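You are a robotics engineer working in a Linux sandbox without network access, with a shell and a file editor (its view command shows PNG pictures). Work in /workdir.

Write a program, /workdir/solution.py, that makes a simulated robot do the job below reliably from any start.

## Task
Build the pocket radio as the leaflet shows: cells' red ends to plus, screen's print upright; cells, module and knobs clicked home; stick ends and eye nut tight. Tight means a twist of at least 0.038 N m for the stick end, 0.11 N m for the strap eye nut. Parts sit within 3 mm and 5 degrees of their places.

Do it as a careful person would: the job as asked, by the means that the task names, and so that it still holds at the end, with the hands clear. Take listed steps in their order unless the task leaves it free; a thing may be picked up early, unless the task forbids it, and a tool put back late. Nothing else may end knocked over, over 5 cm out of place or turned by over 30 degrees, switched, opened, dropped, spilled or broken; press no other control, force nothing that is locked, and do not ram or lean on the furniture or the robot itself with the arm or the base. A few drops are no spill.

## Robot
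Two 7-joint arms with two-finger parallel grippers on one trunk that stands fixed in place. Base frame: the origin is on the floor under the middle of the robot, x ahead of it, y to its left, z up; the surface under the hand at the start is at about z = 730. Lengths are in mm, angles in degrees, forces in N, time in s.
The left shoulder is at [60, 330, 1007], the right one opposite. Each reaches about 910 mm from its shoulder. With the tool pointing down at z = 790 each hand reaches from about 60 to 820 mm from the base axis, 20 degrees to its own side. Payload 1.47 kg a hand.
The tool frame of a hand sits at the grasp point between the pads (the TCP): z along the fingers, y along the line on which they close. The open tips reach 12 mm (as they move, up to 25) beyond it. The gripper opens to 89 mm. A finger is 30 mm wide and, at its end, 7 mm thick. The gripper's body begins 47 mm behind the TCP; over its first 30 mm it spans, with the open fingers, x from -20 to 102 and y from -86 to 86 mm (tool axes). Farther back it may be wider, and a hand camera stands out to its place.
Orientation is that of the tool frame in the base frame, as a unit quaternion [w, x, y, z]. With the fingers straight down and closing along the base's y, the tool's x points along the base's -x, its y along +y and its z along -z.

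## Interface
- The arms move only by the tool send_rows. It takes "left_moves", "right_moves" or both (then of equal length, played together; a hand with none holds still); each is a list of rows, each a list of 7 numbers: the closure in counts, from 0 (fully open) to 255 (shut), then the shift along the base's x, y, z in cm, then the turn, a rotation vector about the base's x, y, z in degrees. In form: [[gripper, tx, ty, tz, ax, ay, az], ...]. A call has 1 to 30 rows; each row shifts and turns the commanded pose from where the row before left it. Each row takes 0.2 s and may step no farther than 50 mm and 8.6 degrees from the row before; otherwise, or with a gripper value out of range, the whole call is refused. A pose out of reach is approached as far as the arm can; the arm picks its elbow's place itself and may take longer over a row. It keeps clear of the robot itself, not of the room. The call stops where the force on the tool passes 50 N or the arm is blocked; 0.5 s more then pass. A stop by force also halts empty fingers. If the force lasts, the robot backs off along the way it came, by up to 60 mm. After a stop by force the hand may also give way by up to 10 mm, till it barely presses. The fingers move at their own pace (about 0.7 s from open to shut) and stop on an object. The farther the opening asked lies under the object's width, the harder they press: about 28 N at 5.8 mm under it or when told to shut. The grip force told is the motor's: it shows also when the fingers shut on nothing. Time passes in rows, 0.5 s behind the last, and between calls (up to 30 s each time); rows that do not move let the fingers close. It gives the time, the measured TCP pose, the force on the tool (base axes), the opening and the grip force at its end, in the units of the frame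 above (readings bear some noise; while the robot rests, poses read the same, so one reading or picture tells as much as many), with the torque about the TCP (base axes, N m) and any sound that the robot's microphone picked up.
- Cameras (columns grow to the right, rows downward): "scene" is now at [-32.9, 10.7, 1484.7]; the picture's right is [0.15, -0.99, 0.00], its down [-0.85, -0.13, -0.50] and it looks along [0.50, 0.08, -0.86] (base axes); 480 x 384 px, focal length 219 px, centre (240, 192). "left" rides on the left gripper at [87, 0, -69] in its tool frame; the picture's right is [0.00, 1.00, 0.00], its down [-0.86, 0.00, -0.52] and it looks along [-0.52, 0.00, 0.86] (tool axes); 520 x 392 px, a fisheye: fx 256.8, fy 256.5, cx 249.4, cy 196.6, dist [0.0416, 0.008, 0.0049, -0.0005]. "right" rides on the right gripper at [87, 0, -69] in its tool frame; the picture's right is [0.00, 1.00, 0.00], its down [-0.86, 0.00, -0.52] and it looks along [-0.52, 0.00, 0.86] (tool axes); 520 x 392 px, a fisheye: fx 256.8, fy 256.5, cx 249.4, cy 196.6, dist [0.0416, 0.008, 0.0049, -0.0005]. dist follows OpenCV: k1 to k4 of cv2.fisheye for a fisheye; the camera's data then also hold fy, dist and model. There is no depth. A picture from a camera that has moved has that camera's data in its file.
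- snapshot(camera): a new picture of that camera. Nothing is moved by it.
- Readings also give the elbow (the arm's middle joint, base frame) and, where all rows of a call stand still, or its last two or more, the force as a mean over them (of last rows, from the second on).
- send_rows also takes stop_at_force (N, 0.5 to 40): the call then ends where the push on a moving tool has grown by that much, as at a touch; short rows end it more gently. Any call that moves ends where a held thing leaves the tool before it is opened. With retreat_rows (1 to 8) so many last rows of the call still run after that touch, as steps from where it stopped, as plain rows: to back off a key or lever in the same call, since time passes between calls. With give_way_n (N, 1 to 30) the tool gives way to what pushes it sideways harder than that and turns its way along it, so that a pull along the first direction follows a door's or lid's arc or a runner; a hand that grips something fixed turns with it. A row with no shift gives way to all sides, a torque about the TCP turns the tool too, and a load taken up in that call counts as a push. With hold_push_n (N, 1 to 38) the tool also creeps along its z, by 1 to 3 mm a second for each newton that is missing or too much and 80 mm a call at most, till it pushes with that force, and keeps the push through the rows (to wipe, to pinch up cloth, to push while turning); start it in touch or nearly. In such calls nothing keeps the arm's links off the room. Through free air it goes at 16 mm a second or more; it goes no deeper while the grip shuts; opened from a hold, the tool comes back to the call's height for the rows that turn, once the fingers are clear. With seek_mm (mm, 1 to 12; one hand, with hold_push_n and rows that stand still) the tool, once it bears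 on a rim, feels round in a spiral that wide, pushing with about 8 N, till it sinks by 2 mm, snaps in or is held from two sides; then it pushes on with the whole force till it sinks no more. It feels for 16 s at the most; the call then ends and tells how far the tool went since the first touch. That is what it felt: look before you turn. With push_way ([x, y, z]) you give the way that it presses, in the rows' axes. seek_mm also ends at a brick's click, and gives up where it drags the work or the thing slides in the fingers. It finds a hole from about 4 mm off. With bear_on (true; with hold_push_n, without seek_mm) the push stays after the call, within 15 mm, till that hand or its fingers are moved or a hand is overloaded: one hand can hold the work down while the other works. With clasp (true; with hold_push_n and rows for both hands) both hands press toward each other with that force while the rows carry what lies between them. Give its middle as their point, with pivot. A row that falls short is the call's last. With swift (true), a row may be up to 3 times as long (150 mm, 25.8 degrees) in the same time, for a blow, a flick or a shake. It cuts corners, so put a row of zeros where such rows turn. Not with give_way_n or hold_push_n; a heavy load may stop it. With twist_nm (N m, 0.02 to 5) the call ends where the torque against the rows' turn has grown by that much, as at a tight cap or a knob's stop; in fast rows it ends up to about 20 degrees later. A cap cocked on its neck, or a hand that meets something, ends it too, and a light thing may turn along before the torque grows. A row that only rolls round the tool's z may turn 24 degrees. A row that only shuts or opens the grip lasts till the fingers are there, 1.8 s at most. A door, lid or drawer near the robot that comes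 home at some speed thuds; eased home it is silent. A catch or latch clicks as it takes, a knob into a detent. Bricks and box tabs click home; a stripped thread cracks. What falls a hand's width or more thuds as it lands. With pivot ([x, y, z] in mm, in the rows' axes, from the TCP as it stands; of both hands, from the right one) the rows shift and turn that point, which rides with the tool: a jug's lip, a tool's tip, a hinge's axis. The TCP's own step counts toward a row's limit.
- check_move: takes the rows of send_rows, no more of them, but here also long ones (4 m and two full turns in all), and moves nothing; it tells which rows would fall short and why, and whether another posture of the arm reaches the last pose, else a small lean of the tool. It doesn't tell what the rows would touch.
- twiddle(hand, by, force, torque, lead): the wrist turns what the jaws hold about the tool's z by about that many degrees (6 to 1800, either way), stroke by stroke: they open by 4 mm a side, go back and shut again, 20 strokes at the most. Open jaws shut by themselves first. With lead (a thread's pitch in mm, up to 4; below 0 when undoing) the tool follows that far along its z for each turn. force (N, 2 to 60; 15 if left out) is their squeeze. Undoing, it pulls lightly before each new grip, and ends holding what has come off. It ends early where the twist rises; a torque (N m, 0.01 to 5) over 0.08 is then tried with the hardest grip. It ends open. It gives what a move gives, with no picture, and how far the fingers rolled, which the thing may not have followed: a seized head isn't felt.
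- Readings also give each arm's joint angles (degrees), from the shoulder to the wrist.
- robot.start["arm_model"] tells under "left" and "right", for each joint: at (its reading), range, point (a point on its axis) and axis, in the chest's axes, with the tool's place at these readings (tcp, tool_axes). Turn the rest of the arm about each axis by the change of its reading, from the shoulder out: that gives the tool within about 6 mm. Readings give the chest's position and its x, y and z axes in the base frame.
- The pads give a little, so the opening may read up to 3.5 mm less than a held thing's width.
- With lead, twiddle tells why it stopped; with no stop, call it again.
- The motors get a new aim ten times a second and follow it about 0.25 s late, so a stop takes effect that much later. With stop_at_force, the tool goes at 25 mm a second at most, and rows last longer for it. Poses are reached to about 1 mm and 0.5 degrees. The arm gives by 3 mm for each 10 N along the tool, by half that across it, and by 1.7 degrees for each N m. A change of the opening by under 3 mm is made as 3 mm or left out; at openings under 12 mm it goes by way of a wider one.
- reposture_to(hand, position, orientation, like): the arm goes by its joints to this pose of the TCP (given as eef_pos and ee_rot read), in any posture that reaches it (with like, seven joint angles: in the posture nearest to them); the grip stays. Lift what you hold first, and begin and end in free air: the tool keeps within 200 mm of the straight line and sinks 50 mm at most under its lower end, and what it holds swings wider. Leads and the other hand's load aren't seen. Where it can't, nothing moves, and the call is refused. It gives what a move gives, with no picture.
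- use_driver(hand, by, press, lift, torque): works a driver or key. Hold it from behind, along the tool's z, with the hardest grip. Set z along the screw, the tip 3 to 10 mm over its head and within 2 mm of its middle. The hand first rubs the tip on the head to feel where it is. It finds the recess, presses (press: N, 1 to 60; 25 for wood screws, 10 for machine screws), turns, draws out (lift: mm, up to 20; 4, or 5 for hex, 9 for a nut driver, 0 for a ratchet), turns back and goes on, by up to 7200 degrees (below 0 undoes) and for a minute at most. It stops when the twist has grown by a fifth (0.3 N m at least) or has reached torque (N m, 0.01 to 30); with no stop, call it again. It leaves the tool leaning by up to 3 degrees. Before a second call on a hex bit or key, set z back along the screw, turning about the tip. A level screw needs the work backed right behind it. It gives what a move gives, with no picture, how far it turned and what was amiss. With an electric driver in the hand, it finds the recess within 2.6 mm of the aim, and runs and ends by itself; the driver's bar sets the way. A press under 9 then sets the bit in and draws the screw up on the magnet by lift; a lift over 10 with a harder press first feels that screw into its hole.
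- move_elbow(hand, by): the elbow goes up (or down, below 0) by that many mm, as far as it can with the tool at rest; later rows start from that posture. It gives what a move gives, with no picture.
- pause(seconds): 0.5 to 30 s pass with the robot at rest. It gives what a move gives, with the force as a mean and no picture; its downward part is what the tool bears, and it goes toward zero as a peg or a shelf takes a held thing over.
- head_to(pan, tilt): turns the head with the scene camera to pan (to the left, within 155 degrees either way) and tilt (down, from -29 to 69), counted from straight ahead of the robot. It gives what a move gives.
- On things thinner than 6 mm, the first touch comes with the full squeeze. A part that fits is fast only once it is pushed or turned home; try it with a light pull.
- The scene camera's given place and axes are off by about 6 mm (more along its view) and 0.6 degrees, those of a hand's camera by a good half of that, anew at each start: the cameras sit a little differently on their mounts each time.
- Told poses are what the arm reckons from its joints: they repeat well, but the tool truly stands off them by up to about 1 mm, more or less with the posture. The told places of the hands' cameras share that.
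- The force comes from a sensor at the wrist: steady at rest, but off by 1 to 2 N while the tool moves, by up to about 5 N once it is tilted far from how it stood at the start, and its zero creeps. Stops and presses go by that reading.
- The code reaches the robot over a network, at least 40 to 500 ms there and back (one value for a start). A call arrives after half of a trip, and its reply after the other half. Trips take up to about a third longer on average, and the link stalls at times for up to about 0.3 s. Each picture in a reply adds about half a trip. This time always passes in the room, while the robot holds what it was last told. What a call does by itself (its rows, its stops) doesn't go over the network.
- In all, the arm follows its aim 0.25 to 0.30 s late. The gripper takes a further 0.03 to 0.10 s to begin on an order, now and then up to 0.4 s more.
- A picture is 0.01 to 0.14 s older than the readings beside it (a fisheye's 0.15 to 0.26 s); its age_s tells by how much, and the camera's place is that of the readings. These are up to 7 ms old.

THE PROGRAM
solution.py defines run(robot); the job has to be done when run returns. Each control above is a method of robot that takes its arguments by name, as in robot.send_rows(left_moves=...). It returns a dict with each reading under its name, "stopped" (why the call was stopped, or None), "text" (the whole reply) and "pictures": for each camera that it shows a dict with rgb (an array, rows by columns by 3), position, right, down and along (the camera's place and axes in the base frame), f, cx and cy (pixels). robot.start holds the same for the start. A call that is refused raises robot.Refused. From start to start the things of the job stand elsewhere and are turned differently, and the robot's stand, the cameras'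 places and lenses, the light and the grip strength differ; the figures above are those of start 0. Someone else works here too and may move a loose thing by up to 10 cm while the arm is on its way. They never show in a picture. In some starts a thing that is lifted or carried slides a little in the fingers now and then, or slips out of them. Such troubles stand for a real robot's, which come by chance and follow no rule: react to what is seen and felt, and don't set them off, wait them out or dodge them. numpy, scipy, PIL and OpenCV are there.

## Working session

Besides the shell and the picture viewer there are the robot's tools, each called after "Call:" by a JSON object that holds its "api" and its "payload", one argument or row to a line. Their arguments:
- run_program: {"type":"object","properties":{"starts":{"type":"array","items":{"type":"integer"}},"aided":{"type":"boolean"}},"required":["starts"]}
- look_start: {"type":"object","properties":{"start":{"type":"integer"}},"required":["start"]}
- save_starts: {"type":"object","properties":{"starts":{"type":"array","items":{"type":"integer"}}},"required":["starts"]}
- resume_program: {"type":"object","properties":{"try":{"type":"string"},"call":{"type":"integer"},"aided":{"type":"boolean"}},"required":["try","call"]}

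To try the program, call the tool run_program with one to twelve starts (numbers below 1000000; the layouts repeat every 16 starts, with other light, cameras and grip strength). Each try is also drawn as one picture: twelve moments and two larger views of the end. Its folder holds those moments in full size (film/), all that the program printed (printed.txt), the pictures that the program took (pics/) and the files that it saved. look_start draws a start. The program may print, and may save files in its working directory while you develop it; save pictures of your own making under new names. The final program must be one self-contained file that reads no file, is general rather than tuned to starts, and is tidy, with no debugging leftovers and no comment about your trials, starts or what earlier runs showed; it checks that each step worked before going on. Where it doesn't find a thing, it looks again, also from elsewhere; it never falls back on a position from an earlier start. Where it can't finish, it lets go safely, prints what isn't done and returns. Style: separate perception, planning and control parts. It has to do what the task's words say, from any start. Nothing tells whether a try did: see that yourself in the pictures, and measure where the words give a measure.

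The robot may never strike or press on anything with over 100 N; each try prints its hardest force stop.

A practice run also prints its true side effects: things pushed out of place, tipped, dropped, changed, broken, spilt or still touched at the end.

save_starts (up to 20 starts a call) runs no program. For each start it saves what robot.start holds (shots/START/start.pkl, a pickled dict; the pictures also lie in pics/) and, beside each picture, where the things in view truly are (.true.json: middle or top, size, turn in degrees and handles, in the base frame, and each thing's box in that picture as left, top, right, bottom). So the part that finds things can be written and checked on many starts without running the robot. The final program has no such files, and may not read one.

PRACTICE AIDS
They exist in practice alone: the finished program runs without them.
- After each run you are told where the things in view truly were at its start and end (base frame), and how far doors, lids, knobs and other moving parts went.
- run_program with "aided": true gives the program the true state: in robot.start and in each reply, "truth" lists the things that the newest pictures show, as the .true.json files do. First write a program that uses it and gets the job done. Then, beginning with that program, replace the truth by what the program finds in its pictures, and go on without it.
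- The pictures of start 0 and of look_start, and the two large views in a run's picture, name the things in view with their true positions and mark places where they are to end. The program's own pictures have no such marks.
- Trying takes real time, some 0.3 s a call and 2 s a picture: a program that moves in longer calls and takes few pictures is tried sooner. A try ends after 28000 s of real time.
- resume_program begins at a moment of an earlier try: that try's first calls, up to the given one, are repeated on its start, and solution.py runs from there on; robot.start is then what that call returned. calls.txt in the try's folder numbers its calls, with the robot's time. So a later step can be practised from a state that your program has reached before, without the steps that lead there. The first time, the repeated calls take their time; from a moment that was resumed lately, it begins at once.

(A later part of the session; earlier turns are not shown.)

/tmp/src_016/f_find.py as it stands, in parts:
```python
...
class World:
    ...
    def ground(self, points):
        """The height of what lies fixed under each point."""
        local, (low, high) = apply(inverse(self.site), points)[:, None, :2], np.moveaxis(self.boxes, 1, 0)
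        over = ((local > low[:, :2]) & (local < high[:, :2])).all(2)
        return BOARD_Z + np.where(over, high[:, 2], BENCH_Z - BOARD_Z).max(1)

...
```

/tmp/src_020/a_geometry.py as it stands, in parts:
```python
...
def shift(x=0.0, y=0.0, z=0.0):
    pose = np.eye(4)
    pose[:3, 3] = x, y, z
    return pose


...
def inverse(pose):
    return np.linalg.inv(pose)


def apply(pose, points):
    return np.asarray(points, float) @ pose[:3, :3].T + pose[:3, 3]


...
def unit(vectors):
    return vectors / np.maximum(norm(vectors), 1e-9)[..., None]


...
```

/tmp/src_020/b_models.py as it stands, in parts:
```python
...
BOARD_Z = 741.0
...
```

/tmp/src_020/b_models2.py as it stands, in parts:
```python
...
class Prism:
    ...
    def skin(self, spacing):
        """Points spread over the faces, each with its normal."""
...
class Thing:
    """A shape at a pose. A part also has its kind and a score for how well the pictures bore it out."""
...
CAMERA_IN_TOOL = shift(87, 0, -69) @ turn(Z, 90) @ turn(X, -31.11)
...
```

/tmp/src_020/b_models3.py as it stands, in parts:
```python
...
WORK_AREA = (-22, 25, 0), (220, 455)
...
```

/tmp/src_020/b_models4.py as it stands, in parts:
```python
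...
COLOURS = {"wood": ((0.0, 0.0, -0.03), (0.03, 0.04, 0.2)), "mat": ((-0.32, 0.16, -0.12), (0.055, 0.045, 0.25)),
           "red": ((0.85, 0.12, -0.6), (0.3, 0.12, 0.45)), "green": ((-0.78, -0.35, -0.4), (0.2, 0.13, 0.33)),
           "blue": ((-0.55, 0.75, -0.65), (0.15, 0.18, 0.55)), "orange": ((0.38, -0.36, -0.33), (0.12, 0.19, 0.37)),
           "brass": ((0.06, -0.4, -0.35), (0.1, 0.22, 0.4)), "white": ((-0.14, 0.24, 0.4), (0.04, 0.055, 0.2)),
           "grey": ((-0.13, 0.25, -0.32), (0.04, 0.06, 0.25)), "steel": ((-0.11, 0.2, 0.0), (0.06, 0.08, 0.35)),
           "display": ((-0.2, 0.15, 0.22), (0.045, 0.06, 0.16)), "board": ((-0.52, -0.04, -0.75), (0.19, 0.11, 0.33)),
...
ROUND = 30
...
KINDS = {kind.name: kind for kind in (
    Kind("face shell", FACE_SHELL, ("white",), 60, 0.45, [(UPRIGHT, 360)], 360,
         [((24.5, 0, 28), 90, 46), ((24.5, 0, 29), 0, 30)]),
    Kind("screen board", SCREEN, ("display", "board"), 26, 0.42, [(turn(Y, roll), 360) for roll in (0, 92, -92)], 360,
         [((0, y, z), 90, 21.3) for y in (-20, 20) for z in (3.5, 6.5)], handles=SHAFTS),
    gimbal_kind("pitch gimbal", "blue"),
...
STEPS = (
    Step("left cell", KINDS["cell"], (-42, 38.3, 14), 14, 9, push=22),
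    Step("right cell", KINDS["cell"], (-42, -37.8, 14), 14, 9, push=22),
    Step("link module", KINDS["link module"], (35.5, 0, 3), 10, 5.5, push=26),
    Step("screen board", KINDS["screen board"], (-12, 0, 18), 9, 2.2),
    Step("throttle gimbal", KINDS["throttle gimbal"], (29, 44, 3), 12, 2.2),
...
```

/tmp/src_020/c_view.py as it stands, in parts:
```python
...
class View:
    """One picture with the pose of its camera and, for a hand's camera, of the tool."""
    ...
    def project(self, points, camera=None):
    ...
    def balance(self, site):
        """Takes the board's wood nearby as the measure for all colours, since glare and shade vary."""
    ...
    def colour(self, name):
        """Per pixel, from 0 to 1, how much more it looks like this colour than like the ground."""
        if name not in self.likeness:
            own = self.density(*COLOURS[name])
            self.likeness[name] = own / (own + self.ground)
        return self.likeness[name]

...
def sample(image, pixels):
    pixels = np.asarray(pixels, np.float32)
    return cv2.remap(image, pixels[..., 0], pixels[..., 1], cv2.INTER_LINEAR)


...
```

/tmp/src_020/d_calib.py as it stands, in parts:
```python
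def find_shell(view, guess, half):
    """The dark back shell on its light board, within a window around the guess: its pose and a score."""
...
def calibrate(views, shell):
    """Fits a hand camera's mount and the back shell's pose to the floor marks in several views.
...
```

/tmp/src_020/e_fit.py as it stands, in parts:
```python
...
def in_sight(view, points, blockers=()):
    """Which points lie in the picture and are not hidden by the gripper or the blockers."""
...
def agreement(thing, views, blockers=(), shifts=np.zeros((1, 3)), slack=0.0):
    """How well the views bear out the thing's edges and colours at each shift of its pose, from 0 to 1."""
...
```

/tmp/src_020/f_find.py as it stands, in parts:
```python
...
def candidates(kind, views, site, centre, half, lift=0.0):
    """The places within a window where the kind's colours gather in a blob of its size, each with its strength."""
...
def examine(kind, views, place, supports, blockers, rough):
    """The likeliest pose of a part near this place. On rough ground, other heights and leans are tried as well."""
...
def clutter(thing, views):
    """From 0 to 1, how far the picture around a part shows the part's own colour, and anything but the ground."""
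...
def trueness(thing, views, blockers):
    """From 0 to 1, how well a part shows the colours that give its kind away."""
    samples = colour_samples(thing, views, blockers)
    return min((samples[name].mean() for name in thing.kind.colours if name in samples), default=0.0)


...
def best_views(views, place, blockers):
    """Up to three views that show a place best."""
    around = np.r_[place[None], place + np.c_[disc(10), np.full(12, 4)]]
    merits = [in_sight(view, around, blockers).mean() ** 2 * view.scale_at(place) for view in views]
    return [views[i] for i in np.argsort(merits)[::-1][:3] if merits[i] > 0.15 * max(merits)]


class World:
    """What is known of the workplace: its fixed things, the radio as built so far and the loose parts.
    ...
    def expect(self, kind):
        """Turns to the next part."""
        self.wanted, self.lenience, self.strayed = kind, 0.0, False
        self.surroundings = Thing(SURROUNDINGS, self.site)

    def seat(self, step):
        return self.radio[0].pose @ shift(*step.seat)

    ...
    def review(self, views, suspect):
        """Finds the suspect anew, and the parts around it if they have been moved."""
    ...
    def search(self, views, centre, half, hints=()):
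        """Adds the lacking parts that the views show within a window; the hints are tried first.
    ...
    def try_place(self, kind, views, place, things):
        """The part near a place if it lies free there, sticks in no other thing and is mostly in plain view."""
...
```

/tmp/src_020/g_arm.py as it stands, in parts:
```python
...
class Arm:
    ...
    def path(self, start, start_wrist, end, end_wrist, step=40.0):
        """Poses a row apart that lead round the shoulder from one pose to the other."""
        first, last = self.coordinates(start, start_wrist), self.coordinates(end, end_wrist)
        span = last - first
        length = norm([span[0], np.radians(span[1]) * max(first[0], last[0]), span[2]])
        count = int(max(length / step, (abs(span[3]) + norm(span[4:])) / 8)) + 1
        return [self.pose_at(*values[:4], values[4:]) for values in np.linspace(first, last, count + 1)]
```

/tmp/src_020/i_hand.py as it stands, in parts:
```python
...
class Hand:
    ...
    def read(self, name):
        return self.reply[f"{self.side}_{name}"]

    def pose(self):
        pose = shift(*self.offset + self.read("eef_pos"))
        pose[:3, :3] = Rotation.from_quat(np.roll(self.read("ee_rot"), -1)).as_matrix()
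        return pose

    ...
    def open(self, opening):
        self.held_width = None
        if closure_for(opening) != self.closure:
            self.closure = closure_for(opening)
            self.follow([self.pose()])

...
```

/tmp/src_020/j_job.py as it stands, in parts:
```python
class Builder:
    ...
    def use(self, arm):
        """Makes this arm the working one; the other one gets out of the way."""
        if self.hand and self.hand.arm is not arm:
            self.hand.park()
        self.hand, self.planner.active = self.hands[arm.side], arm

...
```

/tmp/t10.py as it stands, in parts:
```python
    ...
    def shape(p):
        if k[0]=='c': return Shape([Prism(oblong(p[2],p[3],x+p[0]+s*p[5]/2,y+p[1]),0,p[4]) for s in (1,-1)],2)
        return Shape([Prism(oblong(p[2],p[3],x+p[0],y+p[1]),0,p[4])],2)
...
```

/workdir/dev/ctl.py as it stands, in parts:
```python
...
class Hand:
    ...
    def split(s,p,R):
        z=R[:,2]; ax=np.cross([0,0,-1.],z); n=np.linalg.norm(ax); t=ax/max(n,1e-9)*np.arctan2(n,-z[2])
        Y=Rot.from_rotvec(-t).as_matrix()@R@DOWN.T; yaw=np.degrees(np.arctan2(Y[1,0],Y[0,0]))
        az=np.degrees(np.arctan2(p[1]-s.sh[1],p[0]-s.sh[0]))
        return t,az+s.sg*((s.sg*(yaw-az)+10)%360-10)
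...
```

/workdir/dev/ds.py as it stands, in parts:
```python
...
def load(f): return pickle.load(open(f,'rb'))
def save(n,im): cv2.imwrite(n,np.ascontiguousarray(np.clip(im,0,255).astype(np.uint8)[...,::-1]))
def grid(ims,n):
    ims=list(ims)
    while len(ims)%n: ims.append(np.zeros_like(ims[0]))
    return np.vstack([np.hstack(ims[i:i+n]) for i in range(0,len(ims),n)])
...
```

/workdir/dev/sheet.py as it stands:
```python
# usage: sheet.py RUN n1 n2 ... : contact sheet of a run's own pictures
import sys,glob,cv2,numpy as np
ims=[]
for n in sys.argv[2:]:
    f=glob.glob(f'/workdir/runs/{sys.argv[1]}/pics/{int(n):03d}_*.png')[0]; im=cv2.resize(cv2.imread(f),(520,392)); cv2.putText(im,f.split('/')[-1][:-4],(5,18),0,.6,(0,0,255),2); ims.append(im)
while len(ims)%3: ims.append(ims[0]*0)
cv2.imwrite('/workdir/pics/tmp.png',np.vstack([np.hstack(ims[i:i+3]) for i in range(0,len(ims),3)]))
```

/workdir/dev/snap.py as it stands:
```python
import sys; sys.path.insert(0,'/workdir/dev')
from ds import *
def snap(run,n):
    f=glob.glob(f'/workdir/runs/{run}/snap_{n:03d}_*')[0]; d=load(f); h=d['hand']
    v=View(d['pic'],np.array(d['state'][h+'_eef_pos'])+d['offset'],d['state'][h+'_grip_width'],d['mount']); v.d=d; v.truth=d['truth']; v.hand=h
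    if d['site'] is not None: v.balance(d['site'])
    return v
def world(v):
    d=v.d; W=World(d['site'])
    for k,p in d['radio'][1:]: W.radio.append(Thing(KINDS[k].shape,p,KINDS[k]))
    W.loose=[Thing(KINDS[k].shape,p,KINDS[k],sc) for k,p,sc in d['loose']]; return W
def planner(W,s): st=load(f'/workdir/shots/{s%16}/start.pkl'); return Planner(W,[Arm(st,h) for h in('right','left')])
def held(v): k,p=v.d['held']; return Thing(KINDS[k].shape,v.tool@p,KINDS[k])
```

View /workdir/pics/tmp.png

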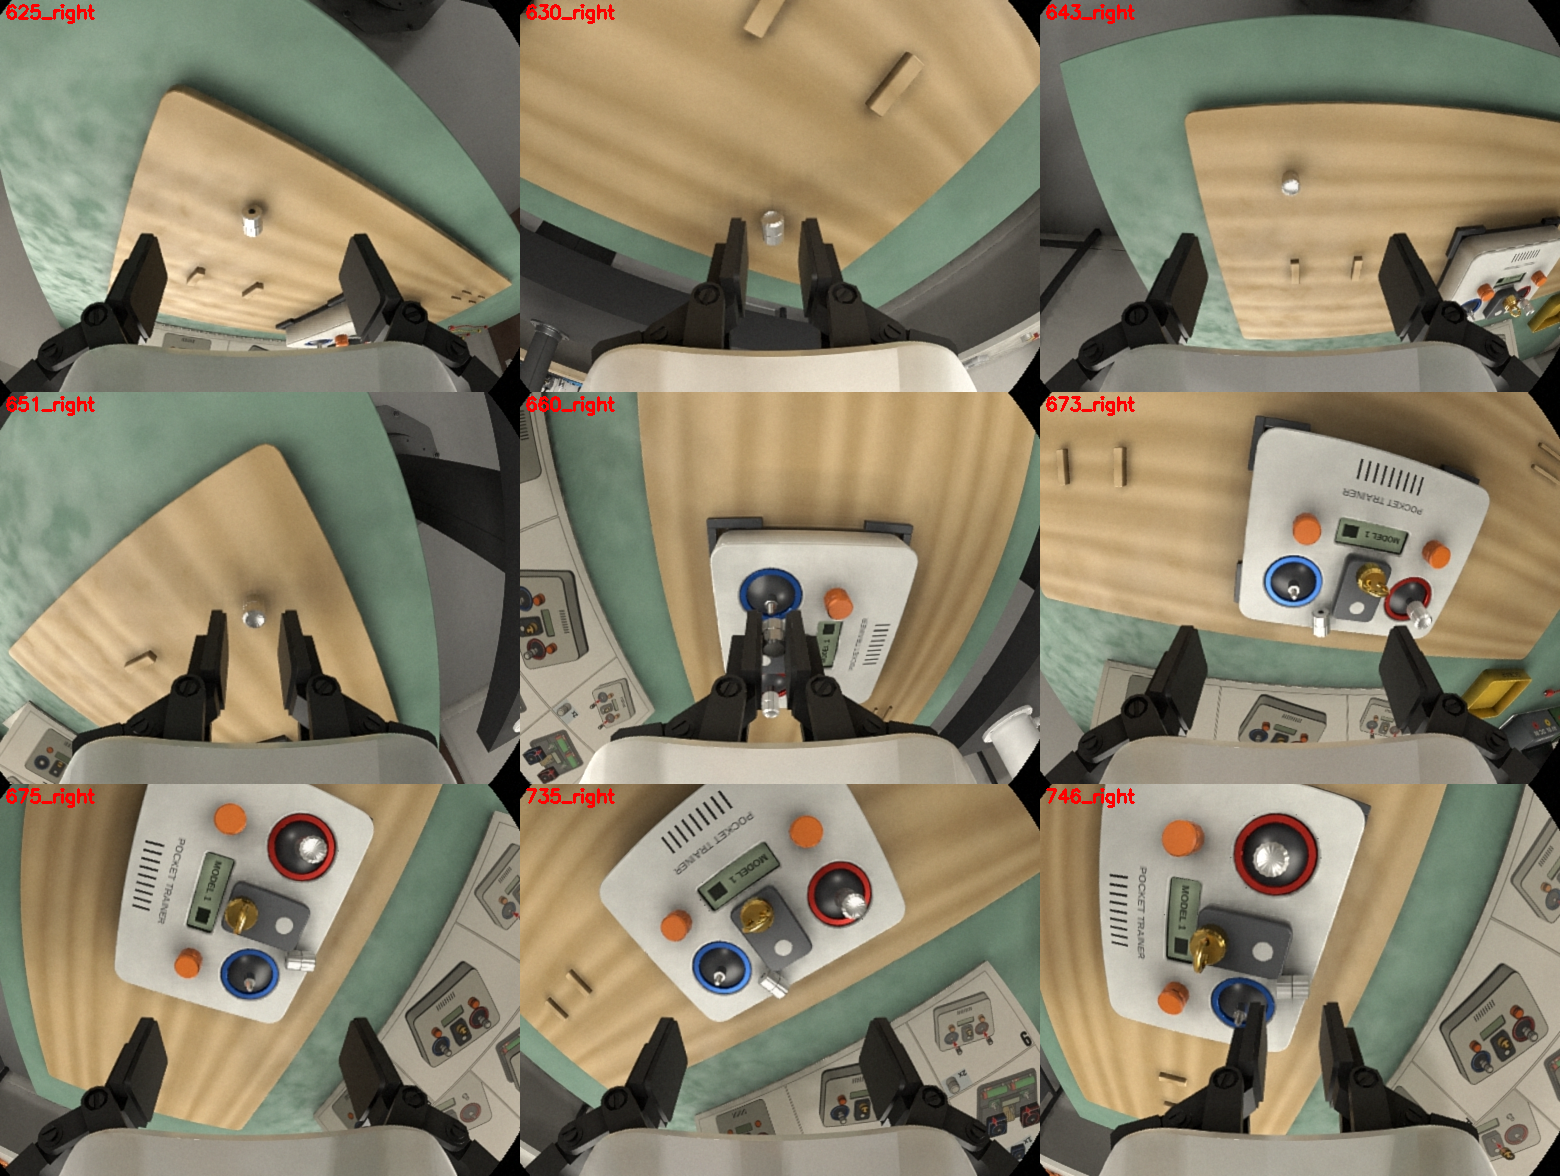

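```bash
cd /workdir; grep -n twiddle runs/020_start71/calls.txt | head -3;  ls runs/020_start71/pics/*.png | sed 's/.*\///; s/.png//' | tr '\n' ' '; sed -n 250,720p runs/020_start71/calls.txt | grep snapshot | awk '{printf "%s:%s ",$1,$2}'
```

```text
665:665 1210.5 s twiddle
667:667 1249.4 s twiddle
669:669 1288.3 s twiddle
000_left 000_right 000_scene 007_scene 011_right 014_right 016_right 018_right 021_right 025_right 028_right 033_right 036_right 044_left 046_left 049_left 051_left 053_left 058_left 061_left 066_left 069_left 074_left 077_left 083_left 095_left 110_left 112_left 117_left 119_left 125_left 135_left 152_left 154_left 158_left 161_left 166_left 175_left 193_left 195_left 202_right 204_right 208_right 219_right 233_right 235_right 239_right 241_right 247_right 257_right 269_right 271_right 276_right 278_right 283_right 291_right 306_right 308_right 314_left 317_left 322_left 327_left 344_left 346_left 353_right 355_right 358_right 372_right 374_right 378_right 381_right 384_right 388_right 394_left 397_left 400_left 403_left 410_right 412_right 416_right 419_right 423_right 427_right 432_left 435_left 438_left 442_left 449_right 451_right 455_right 458_right 462_right 467_right 473_left 476_left 480_left 483_left 486_left 489_left 492_left 495_left 501_right 504_right 506_right 509_right 512_right 515_right 518_right 522_right 528_left 530_left 532_left 535_left 539_left 542_left 545_left 549_left 555_right 558_right 560_right 563_right 568_right 570_right 574_right 577_right 580_right 583_right 589_left 592_left 595_left 600_left 606_right 608_right 612_right 617_right 620_right 623_right 629_left 632_left 634_left 637_left 639_left 643_left 645_left 648_left 654_right 657_right 661_right 664_right 666_right 669_right 674_right 677_right 684_left 687_left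 689_left 692_left 698_right 700_right 706_right 715_right 740_right 742_right 746_right 748_right 753_right 758_right 774_right 776_right 780_right 782_right 787_right 793_right 805_right 807_right 813_left 815_left 820_left 825_left 841_left 843_left 847_left 852_left 871_left 873_left 878_left 887_left 906_left 908_left 912_left 914_left 918_left 923_left 940_left 942_left 947_left 955_left 974_left 976_left 254:410.1 268:432.3 270:434.4 276:445.3 278:447.4 283:456.9 288:467.4 304:488.7 306:490.8 312:499.5 314:501.5 317:514.2 330:536.9 332:538.9 336:545.0 339:548.2 342:551.2 345:554.2 351:564.0 354:567.0 357:569.9 360:573.1 366:592.9 368:595.0 372:607.6 375:610.9 379:616.5 382:619.6 387:627.3 390:631.3 393:634.2 397:638.3 403:670.3 405:672.3 409:686.0 412:689.3 416:695.0 420:700.6 426:708.7 429:712.0 433:716.1 436:719.2 438:743.0 441:746.2 444:750.1 447:753.9 453:764.1 456:767.3 458:770.7 461:774.0 463:789.8 466:793.5 469:796.9 473:801.9 479:812.7 481:814.9 483:817.8 486:820.9 489:848.0 492:852.0 495:855.1 499:859.9 505:869.4 508:872.6 510:875.3 513:878.3 517:894.4 519:896.5 523:909.1 526:912.5 529:915.4 532:918.4 538:927.9 541:931.2 544:934.9 548:939.0 554:967.5 556:969.6 560:983.0 564:987.5 567:990.5 570:993.5 576:1002.4 579:1006.9 581:1009.8 584:1012.9 586:1036.2 589:1039.7 591:1042.3 594:1045.3 600:1054.8 603:1057.7 607:1061.7 610:1064.9 612:1089.9 615:1093.5 619:1100.0 622:1103.7 629:1114.0 632:1117.1 634:1120.0 637:1123.3 643:1145.7 645:1147.7 650:1157.2 659:1175.2 682:1362.8 684:1364.8 688:1371.0 690:1373.1 695:1380.5 700:1388.9 715:1409.0 717:1411.0 
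```

```bash
cd /workdir; python3 dev/sheet.py 020_start71 33 36 353 355 358 372 378 384 410 412 698 700
```

```text
(no output)
```

View /workdir/pics/tmp.png

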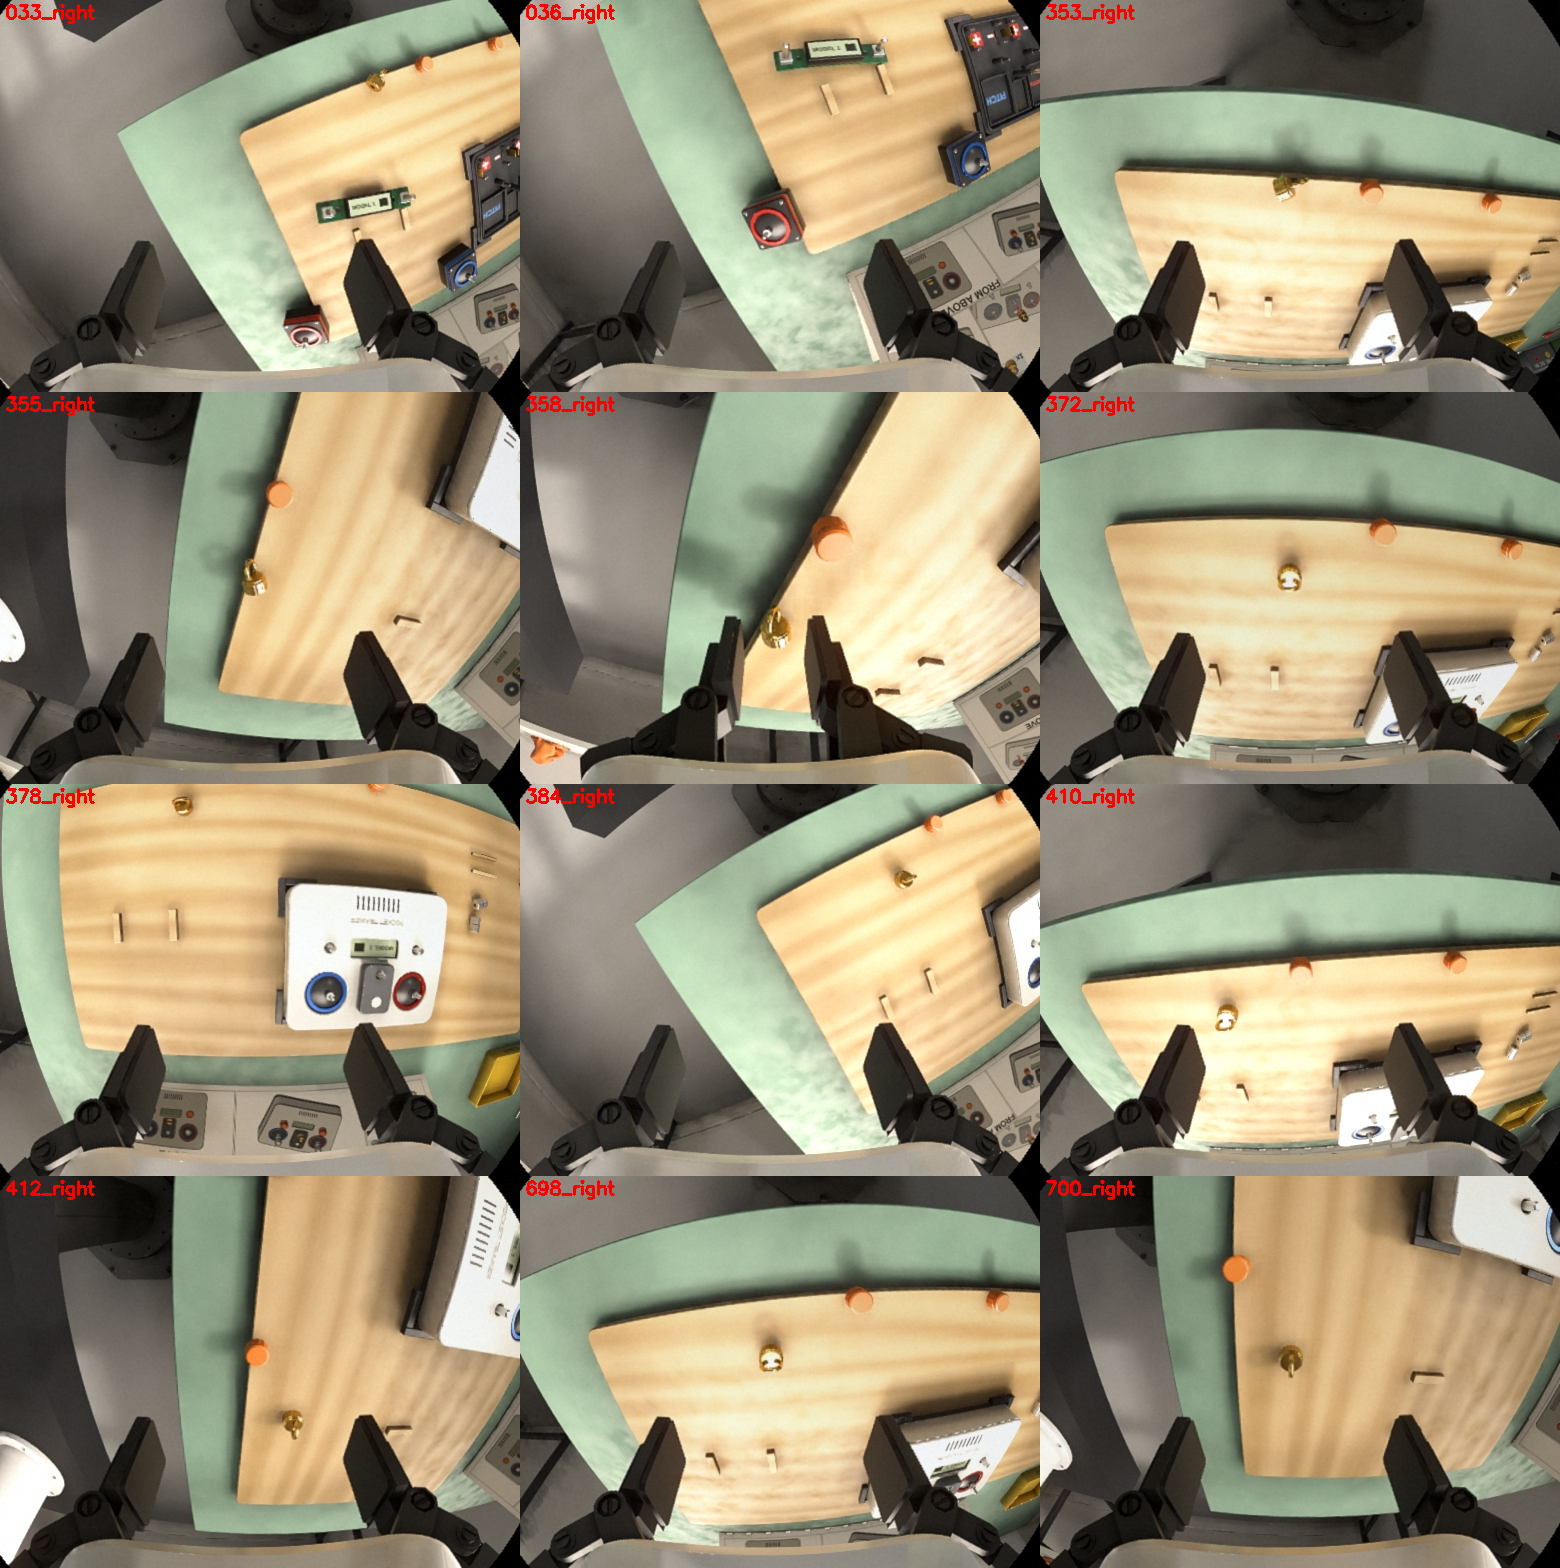

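```bash
cd /workdir; cat > dev/replay.py <<'EOF'
# views of a final-build run, recalibrated from its own pictures
import sys; sys.path.insert(0,'/workdir/dev')
from ds import *
import json,functools
def raw(f,mount=CAMERA_IN_TOOL,off=0,opening=88.8):
    d=json.load(open(f[:-4]+'.json')); d['rgb']=cv2.imread(f)[...,::-1]
    cam=np.eye(4); cam[:3]=np.transpose([d[k] for k in("right","down","along","position")])
    return View(d,(cam@inverse(CAMERA_IN_TOOL))[:3,3]+off,opening,mount)
def files(run,side='*'): return [f for f in sorted(glob.glob(f'/workdir/runs/{run}/pics/*_{side}.png'),key=lambda f:int(f.split('/')[-1].split('_')[0])) if '/000_' not in f and 'scene' not in f]
@functools.lru_cache(None)
def setup(run):
    c=f'/workdir/runs/{run}/cal.pkl'
    if os.path.exists(c): return load(c)
    f=sorted(glob.glob(f'/workdir/runs/{run}/pics/*_scene.png'))[1]; d=json.load(open(f[:-4]+'.json')); d['rgb']=cv2.imread(f)[...,::-1]
    site=find_shell(View(d),shift(500,0,BOARD_Z),(300,350))[0]; out={}
    for side in('right','left'):
        V=[raw(f) for f in files(run,side)[:5]]; sh=find_shell(V[0],site,(60,60))[0]; m,p,n=calibrate(V,sh)
        if side=='right': site=p
        out[side]=m,(site-p)[:3,3]
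    pickle.dump((site,out),open(c,'wb')); return site,out
def pic(run,n,opening=88.8):
    f=glob.glob(f'/workdir/runs/{run}/pics/{n:03d}_*.png')[0]; site,c=setup(run); side=f.split('_')[-1][:-4]
    v=raw(f,*c[side],opening); v.balance(site); v.hand=side; v.n=n; return v
def numbers(run): return [int(f.split('/')[-1].split('_')[0]) for f in files(run)]
EOF
cat > /tmp/t71.py <<'EOF'
import sys; sys.path.insert(0,'/workdir/dev')
from replay import *
run='020_start71'; site=setup(run)[0]; W=World(site); K=KINDS['eye nut']; W.expect(K); print(site[:3,3])
ims=[]
for ns in((372,374),(410,412),(449,451),(698,700),(378,381,384,388)):
    V=[pic(run,n) for n in ns]
    c=sorted(candidates(K,V,site,np.array([400,-190,741.]),(80,80)),key=lambda b:-b[1]); print(ns,[(p.round(),round(float(s),3)) for p,s in c])
    for p,_ in c[:1]:
        vs=best_views(V,p,[]); f=examine(K,vs,p,W.floor,[],False); print('  ',f.middle,f.pose[2,:3],'score',f.score,'clutter',clutter(f,vs),'true',trueness(f,vs,[]),[agreement(f,[v])[0].round(2) for v in vs],[trueness(f,[v],[]).round(2) for v in vs])
        for v in vs[:2]:
            x,y=v.project(f.middle).astype(int); s=np.s_[max(y-30,0):max(y-30,0)+60,x-30:x+30]
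            ims.append(cv2.resize(np.hstack([v.rgb[s],np.dstack([v.colour('brass')[s]*255]*3),np.dstack([2/v.ground[s]*255]*3)]),None,fx=4,fy=4,interpolation=0))
save('/workdir/pics/tmp.png',grid(ims,2))
EOF
OMP_NUM_THREADS=1 python3 /tmp/t71.py
```

```text
[541.78 -23.95 741.  ]
(372, 374) [(array([ 360., -134.,  753.]), 0.389), (array([ 394., -194.,  753.]), 0.334), (array([ 354., -252.,  753.]), 0.061), (array([ 352., -226.,  753.]), 0.054), (array([ 352., -176.,  753.]), 0.036), (array([ 448., -260.,  753.]), 0.016)]
   [ 359.89 -135.9   741.69] [ 0.01  0.14 -0.99] score 0.6827158887945483 clutter [0.06 0.26] true 0.58221483 [np.float64(0.79), np.float64(0.59)] [np.float32(0.74), np.float32(0.51)]
(410, 412) [(array([ 392., -190.,  753.]), 0.296), (array([ 362., -134.,  753.]), 0.163), (array([ 350., -214.,  753.]), 0.098), (array([ 350., -264.,  753.]), 0.087), (array([ 350., -172.,  753.]), 0.084), (array([ 466., -240.,  753.]), 0.049), (array([ 400., -238.,  753.]), 0.026), (array([ 462., -184.,  753.]), 0.025), (array([ 472., -266.,  753.]), 0.022), (array([ 414., -254.,  753.]), 0.019)]
   [ 398.63 -197.71  752.9 ] [0. 0. 1.] score 0.6996069903348147 clutter [0.07 0.03] true 0.7070913 [np.float64(0.68), np.float64(0.69)] [np.float32(0.55), np.float32(0.88)]
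(449, 451) [(array([ 394., -190.,  753.]), 0.285), (array([ 360., -134.,  753.]), 0.18), (array([ 350., -236.,  753.]), 0.087), (array([ 454., -232.,  753.]), 0.083), (array([ 350., -260.,  753.]), 0.081), (array([ 348., -176.,  753.]), 0.08), (array([ 348., -204.,  753.]), 0.079), (array([ 462., -180.,  753.]), 0.032), (array([ 406., -244.,  753.]), 0.016)]
   [ 398.49 -197.64  752.9 ] [-0.  0.  1.] score 0.7246977750870174 clutter [0.08 0.04] true 0.6972997 [np.float64(0.69), np.float64(0.73)] [np.float32(0.51), np.float32(0.88)]
(698, 700) [(array([ 362., -134.,  753.]), 0.365), (array([ 396., -194.,  753.]), 0.328), (array([ 354., -248.,  753.]), 0.06), (array([ 352., -174.,  753.]), 0.033), (array([ 448., -252.,  753.]), 0.025), (array([ 456., -164.,  753.]), 0.016), (array([ 450., -216.,  753.]), 0.016)]
   [ 358.52 -136.7   742.61] [ 0.26  0.24 -0.93] score 0.6612766400189383 clutter [0.04 0.22] true 0.5908241 [np.float64(0.76), np.float64(0.56)] [np.float32(0.63), np.float32(0.57)]
(378, 381, 384, 388) [(array([ 360., -134.,  753.]), 0.434), (array([ 394., -196.,  753.]), 0.39), (array([ 356., -254.,  753.]), 0.042), (array([ 354., -232.,  753.]), 0.034), (array([ 356., -172.,  753.]), 0.033), (array([ 428., -124.,  753.]), 0.02), (array([ 462., -180.,  753.]), 0.017), (array([ 462., -158.,  753.]), 0.017), (array([ 392., -248.,  753.]), 0.016), (array([ 454., -260.,  753.]), 0.016)]
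   [ 358.07 -129.42  744.2 ] [-0.86 -0.12 -0.49] score 0.6430256455588031 clutter [0.06 0.18] true 0.7220006 [np.float64(0.67), np.float64(0.56)] [np.float32(0.8), np.float32(0.6)]
```

View /workdir/pics/tmp.png

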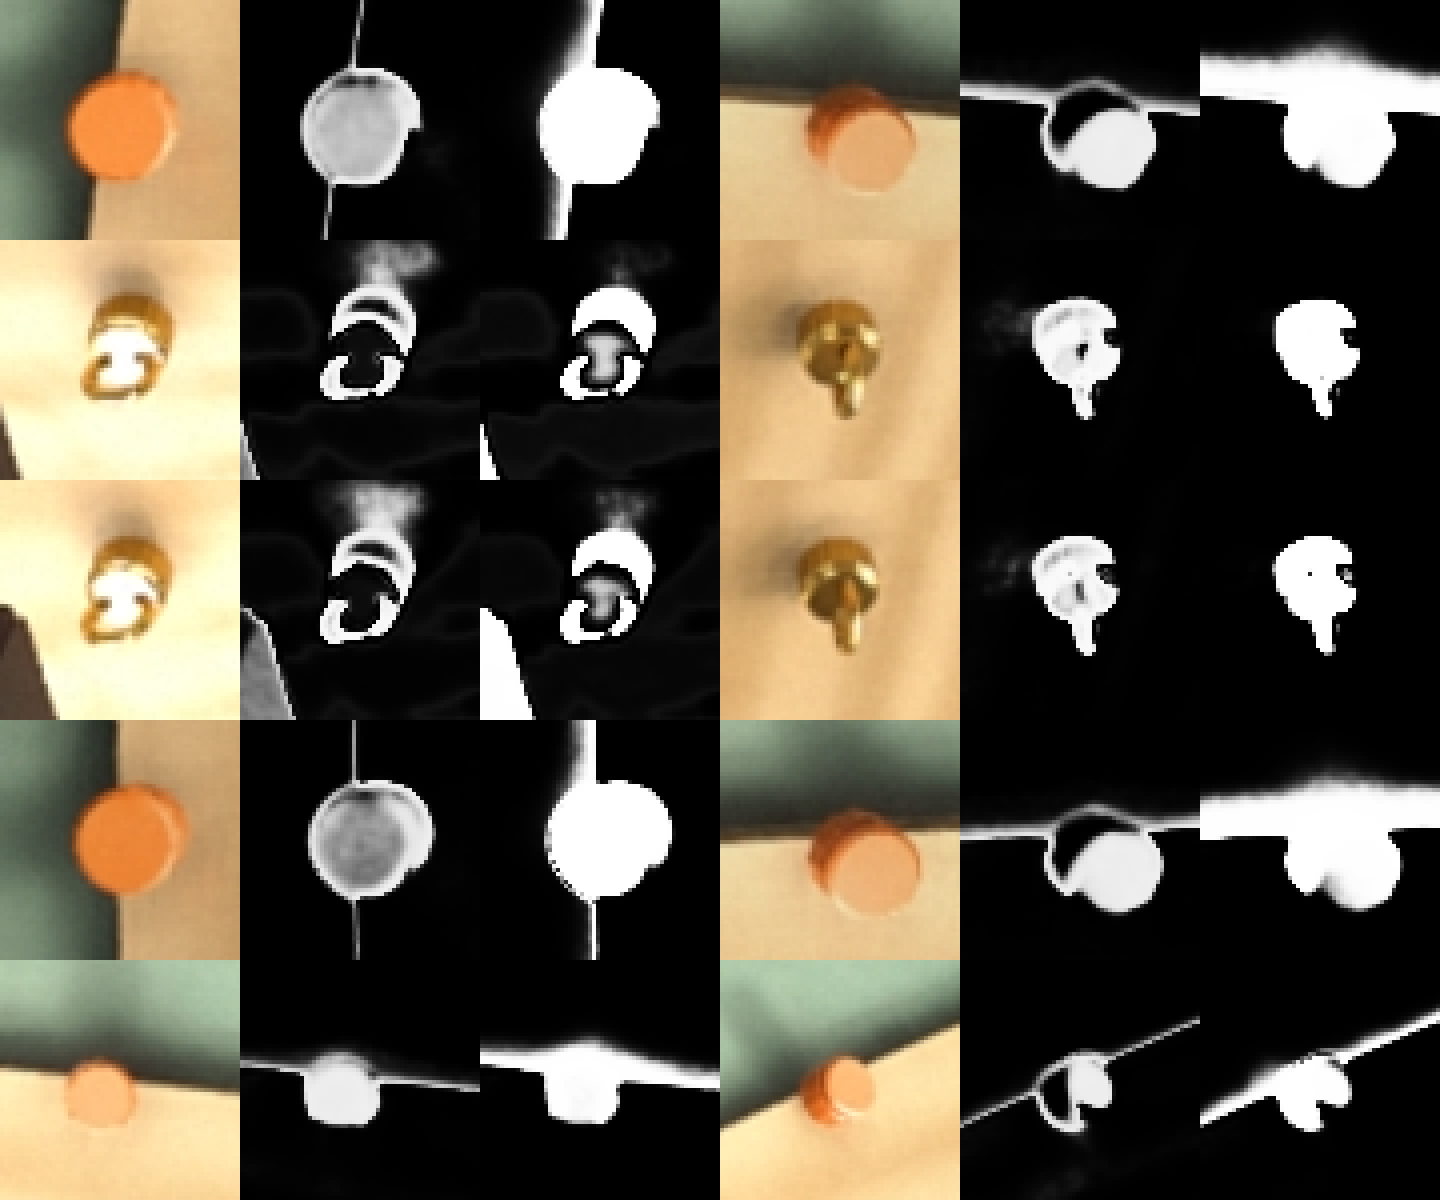

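```bash
cd /workdir; cat > /tmp/t71.py <<'EOF'
import sys; sys.path.insert(0,'/workdir/dev')
from replay import *
run='020_start71'; site=setup(run)[0]; W=World(site); K=KINDS['eye nut']
def show(): print('   ',[(t.kind.name[:2],*t.middle.round().astype(int).tolist(),round(float(t.score),2)) for t in W.loose])
W.search([pic(run,n) for n in(25,28,33,36,58,61,66,69)],apply(site,WORK_AREA[0]),WORK_AREA[1]); show()
for st in STEPS[:7]: W.radio.append(Thing(st.kind.shape,W.seat(st),st.kind))
W.loose=[t for t in W.loose if t.kind.symmetry==ROUND]; W.expect(K)
_t=World.try_place
def tp(self,kind,views,place,things):
    f=_t(self,kind,views,place,things); print('      try',kind.name,place.round(),f and (f.middle.round(),f.pose[2,2].round(2),round(float(f.score),2))); return f
World.try_place=tp
nut=[t for t in W.loose if t.kind is K][0]
W.review([pic(run,353),pic(run,355)],nut); show()
W.loose=[t for t in W.loose if t.kind is not K]; nut=Thing(K.shape,shift(398,-197,741),K,.6); W.loose.append(nut)
W.review([pic(run,372),pic(run,374)],nut); show()
EOF
OMP_NUM_THREADS=1 python3 /tmp/t71.py
```

```text
    [('ce', 397, 198, 750, 0.87), ('ce', 394, 282, 750, 0.86), ('fa', 558, 277, 760, 0.86), ('sc', 470, -249, 757, 0.82), ('li', 357, 117, 753, 0.78), ('pi', 617, -146, 765, 0.8), ('th', 599, -364, 761, 0.76), ('st', 475, 131, 747, 0.71), ('kn', 364, -10, 747, 0.66), ('kn', 360, -135, 747, 0.64), ('st', 500, 126, 747, 0.62), ('ey', 359, -194, 749, 0.6)]
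      try eye nut [ 359. -194.  749.] (array([ 358., -195.,  749.]), np.float64(-0.07), 0.54)
      try eye nut [452. -72. 753.] (array([459., -76., 749.]), np.float64(0.0), 0.23)
      try eye nut [ 495. -259.  753.] (array([ 495., -260.,  756.]), np.float64(0.93), 0.49)
      try eye nut [ 485. -204.  753.] (array([ 488., -206.,  748.]), np.float64(-0.28), 0.27)
      try eye nut [ 351. -270.  753.] None
      try eye nut [ 349. -250.  753.] None
      try eye nut [ 352. -312.  753.] (array([ 351., -315.,  738.]), np.float64(0.0), 0.26)
      try eye nut [ 351. -290.  753.] None
      try eye nut [348. -66. 753.] (array([351., -70., 738.]), np.float64(0.0), 0.26)
      try eye nut [352. -90. 753.] (array([350., -80., 738.]), np.float64(-0.0), 0.26)
      try eye nut [ 351. -164.  753.] None
      try knob [ 361. -200.  747.] (array([ 361., -200.,  749.]), np.float64(0.0), 0.38)
      try knob [ 495. -265.  747.] (array([ 500., -271.,  749.]), np.float64(0.0), 0.21)
      try knob [ 495. -205.  747.] (array([ 502., -208.,  750.]), np.float64(0.85), 0.27)
      try knob [454. -70. 747.] (array([464., -68., 749.]), np.float64(-0.0), -0.02)
      try stick end [ 469. -234.  750.] (array([ 461., -229.,  747.]), np.float64(0.0), 0.16)
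      try stick end [ 387. -250.  750.] (array([ 390., -242.,  747.]), np.float64(0.0), 0.13)
      try stick end [ 389. -226.  750.] (array([ 392., -228.,  747.]), np.float64(0.0), 0.16)
      try stick end [ 419. -252.  750.] (array([ 423., -247.,  747.]), np.float64(0.0), 0.15)
    [('st', 475, 131, 747, 0.71), ('kn', 364, -10, 747, 0.66), ('kn', 360, -135, 747, 0.64), ('st', 500, 126, 747, 0.62), ('ey', 358, -195, 749, 0.54)]
      try eye nut [ 398. -197.  753.] (array([ 398., -197.,  753.]), np.float64(1.0), 0.7)
      try knob [ 394. -197.  747.] (array([ 398., -197.,  747.]), np.float64(1.0), 0.67)
      try stick end [ 392. -223.  750.] (array([ 394., -219.,  747.]), np.float64(-0.0), 0.16)
      try stick end [ 450. -267.  750.] (array([ 455., -266.,  747.]), np.float64(-0.0), 0.15)
      try stick end [ 422. -207.  750.] (array([ 413., -197.,  747.]), np.float64(-0.0), 0.12)
      try stick end [ 420. -251.  750.] (array([ 423., -244.,  747.]), np.float64(-0.0), 0.14)
    [('kn', 398, -197, 747, 0.67), ('st', 475, 131, 747, 0.71), ('kn', 364, -10, 747, 0.66), ('st', 500, 126, 747, 0.62)]
```

```bash
cd /workdir; cat > dev/rivals.py <<'EOF'
# fits every small part seen in dev runs as each small kind; stores the views' crops for colour tests
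import sys; sys.path.insert(0,'/workdir/dev')
from snap import *
import replay,re
SM=[KINDS[k] for k in('eye nut','knob','stick end')]
def cases():
    for r in sorted(glob.glob('/workdir/runs/01[2-9]_start*'))[int(sys.argv[1])::2]:
        if not os.path.exists(r+'/log.txt'): continue
        run=r.split('/')[-1]
        for n,k,p in re.findall(r'[A-Z] p(\d+) (eye nut|knob|stick end) \[([^\]]*)\]',open(r+'/log.txt').read()):
            ns=[m for m in range(int(n),int(n)-4,-1) if glob.glob(f'{r}/snap_{m:03d}_*look_at*')][:2]
            p=np.array(p.split(),float)
            if len(ns)==2 and p[2]<756:
                try: V=[snap(run,m) for m in ns]
                except Exception as e: continue
                yield (run,n),k,p,V,V[0].d['site']
    if sys.argv[1]=='0':
        run='020_start71'
        for ns in((372,374),(410,412),(449,451),(698,700),(378,381,384,388),(416,419,423,427)):
            for k,p in(('eye nut',(398,-197,753)),('knob',(360,-135,747)),('knob',(364,-10,747))): yield (run,ns[0]),k,np.array(p,float),[replay.pic(run,n) for n in ns],replay.setup(run)[0]
out=[]
for tag,k,p,V,site in cases():
    W=World(site); row={}
    for K in SM:
        if (K.name=='stick end')!=(k=='stick end') and K.name!='knob' and k!='eye nut': continue
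        f=W.try_place(K,V,p,[])
        if f is None: continue
        vs=best_views(V,p,[]); T=[]
        for v in vs:
            sk,o=apply(f.pose,f.shape.skin[:,0]),f.shape.skin[:,1]@f.pose[:3,:3].T; c=np.flatnonzero((unit(v.camera[:3,3]-sk)*o).sum(1)>.25); c=c[in_sight(v,sk[c],[f])]
            if len(c): px=v.project(sk[c])[None]; T.append(np.c_[sample(v.tints,px)[0],sample(v.ground,px)[0],sample(v.rgb,px)[0]])
        row[K.name]=float(f.score),f.pose[2,2],T
    out.append((tag,k,row))
pickle.dump(out,open(f'/workdir/dev/rivals{sys.argv[1]}.pkl','wb')); print(len(out))
EOF
export OMP_NUM_THREADS=1; (timeout 560 python3 dev/rivals.py 0 &  timeout 560 python3 dev/rivals.py 1; wait) 2>&1 | tail
```

```text
74
130
```

```bash
cd /workdir; cat > /tmp/riv.py <<'EOF'
import sys; sys.path.insert(0,'/workdir/dev')
from ds import *
D=load('/workdir/dev/rivals0.pkl')+load('/workdir/dev/rivals1.pkl')
def dens(T,n): m,s=np.array(COLOURS[n]); return np.exp(-.5*(((T[:,:3]-m)/s)**2).sum(1))/s.prod()
def riv(T,own):
    T=np.vstack(T); d={n:dens(T,n) for n in('brass','orange','steel')}; tot=sum(d.values())+T[:,3]
    return ((sum(d.values())-d[own])/tot).mean(), (d[own]/tot).mean()
rows=[]
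for tag,k,row in D:
    if k not in row: print('own fit missing',tag,k); continue
    for o in row:
        if o!=k:
            a=row[k][0]-KINDS[k].sure; b=row[o][0]-KINDS[o].sure
            rows.append((a-b,tag,k,o,a,b,riv(row[k][2],KINDS[k].colours[0]),riv(row[o][2],KINDS[o].colours[0])))
for r in sorted(rows,key=lambda r:r[0])[:32]: print('%.2f'%r[0],r[1],r[2],'as',r[3],'%.2f %.2f'%r[4:6],np.round(r[6],2),np.round(r[7],2))
for k in('eye nut','knob','stick end'):
    print(k,'rival share pct',np.percentile([riv(row[k][2],KINDS[k].colours[0])[0] for _,kk,row in D if kk==k and k in row],(0,10,50,90,100)).round(2),'margin',np.percentile([row[k][0]-KINDS[k].sure for _,kk,row in D if kk==k and k in row],(0,10,50,90,100)).round(2))
import matplotlib; matplotlib.use('Agg'); import matplotlib.pyplot as P
f,A=P.subplots(1,2,figsize=(14,7))
for k,c in(('eye nut','y'),('knob','r')):
    T=np.vstack([np.vstack(row[k][2]) for _,kk,row in D if kk==k and k in row]); T=T[np.random.permutation(len(T))[:5000]]
    A[0].plot(T[:,0],T[:,1],c+'.',ms=2); A[1].plot(T[:,0],T[:,2],c+'.',ms=2)
P.savefig('/workdir/pics/tmp.png',dpi=80)
EOF
python3 /tmp/riv.py 2>&1 | tail -45
```

```text
-0.07 ('020_start71', 416) eye nut as knob 0.22 0.29 [0.25 0.57] [0.59 0.25]
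-0.06 ('020_start71', 378) eye nut as knob 0.18 0.23 [0.29 0.52] [0.49 0.31]
-0.03 ('020_start71', 372) eye nut as knob 0.23 0.26 [0.26 0.59] [0.67 0.18]
0.01 ('018_start55', '66') eye nut as knob 0.25 0.24 [0.27 0.58] [0.65 0.16]
0.01 ('018_start53', '77') eye nut as knob 0.30 0.29 [0.08 0.82] [0.85 0.09]
0.01 ('018_start59', '90') eye nut as knob 0.31 0.29 [0.09 0.82] [0.85 0.1 ]
0.02 ('018_start57', '78') eye nut as knob 0.27 0.25 [0.21 0.67] [0.77 0.12]
0.02 ('020_start71', 449) eye nut as knob 0.22 0.20 [0.29 0.51] [0.6  0.19]
0.02 ('020_start71', 410) eye nut as knob 0.20 0.18 [0.27 0.52] [0.61 0.17]
0.03 ('018_start50', '66') eye nut as knob 0.16 0.12 [0.25 0.54] [0.67 0.13]
0.03 ('018_start55', '63') eye nut as knob 0.05 0.01 [0.18 0.53] [0.57 0.22]
0.03 ('020_start71', 698) eye nut as knob 0.26 0.23 [0.26 0.57] [0.66 0.17]
0.04 ('018_start50', '63') eye nut as knob 0.13 0.10 [0.24 0.53] [0.66 0.13]
0.05 ('018_start51', '71') eye nut as knob 0.32 0.27 [0.08 0.82] [0.85 0.08]
0.05 ('018_start54', '74') eye nut as knob 0.17 0.11 [0.13 0.66] [0.74 0.09]
0.06 ('019_start60', '108') eye nut as knob 0.32 0.26 [0.11 0.8 ] [0.81 0.1 ]
0.06 ('017_start48', '362') eye nut as knob 0.32 0.25 [0.12 0.79] [0.82 0.1 ]
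0.06 ('017_start48', '356') eye nut as knob 0.26 0.20 [0.13 0.73] [0.73 0.13]
0.06 ('018_start58', '77') eye nut as knob 0.31 0.24 [0.11 0.78] [0.81 0.09]
0.06 ('017_start49', '131') eye nut as knob 0.32 0.25 [0.12 0.79] [0.8  0.12]
0.06 ('017_start48', '359') eye nut as knob 0.34 0.28 [0.13 0.78] [0.79 0.09]
0.07 ('018_start50', '72') eye nut as knob 0.31 0.25 [0.15 0.72] [0.74 0.11]
0.07 ('017_start49', '125') eye nut as knob 0.13 0.06 [0.2  0.63] [0.76 0.08]
0.07 ('018_start50', '69') eye nut as knob 0.16 0.09 [0.19 0.57] [0.62 0.1 ]
0.08 ('018_start56', '75') eye nut as knob 0.33 0.26 [0.12 0.78] [0.78 0.1 ]
0.08 ('019_start60', '102') eye nut as knob 0.19 0.11 [0.17 0.56] [0.64 0.1 ]
0.08 ('018_start58', '74') eye nut as knob 0.22 0.15 [0.18 0.67] [0.68 0.09]
0.08 ('017_start49', '128') eye nut as knob 0.15 0.07 [0.2 0.6] [0.75 0.07]
0.08 ('018_start54', '77') eye nut as knob 0.31 0.23 [0.12 0.72] [0.75 0.09]
0.09 ('017_start48', '353') eye nut as knob 0.24 0.16 [0.12 0.75] [0.76 0.11]
0.09 ('018_start56', '72') eye nut as knob 0.16 0.07 [0.23 0.57] [0.71 0.09]
0.09 ('018_start57', '75') eye nut as knob 0.22 0.13 [0.22 0.61] [0.69 0.11]
eye nut rival share pct [0.02 0.07 0.13 0.25 0.29] margin [0.05 0.16 0.27 0.33 0.37]
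knob rival share pct [0.02 0.03 0.07 0.27 0.42] margin [0.17 0.21 0.48 0.51 0.51]
stick end rival share pct [0.   0.   0.01 0.08 0.23] margin [-0.1   0.08  0.16  0.28  0.32]
Traceback (most recent call last):
  File "/tmp/riv.py", line 18, in <module>
    import matplotlib; matplotlib.use('Agg'); import matplotlib.pyplot as P
    ^^^^^^^^^^^^^^^^^
ModuleNotFoundError: No module named 'matplotlib'
```

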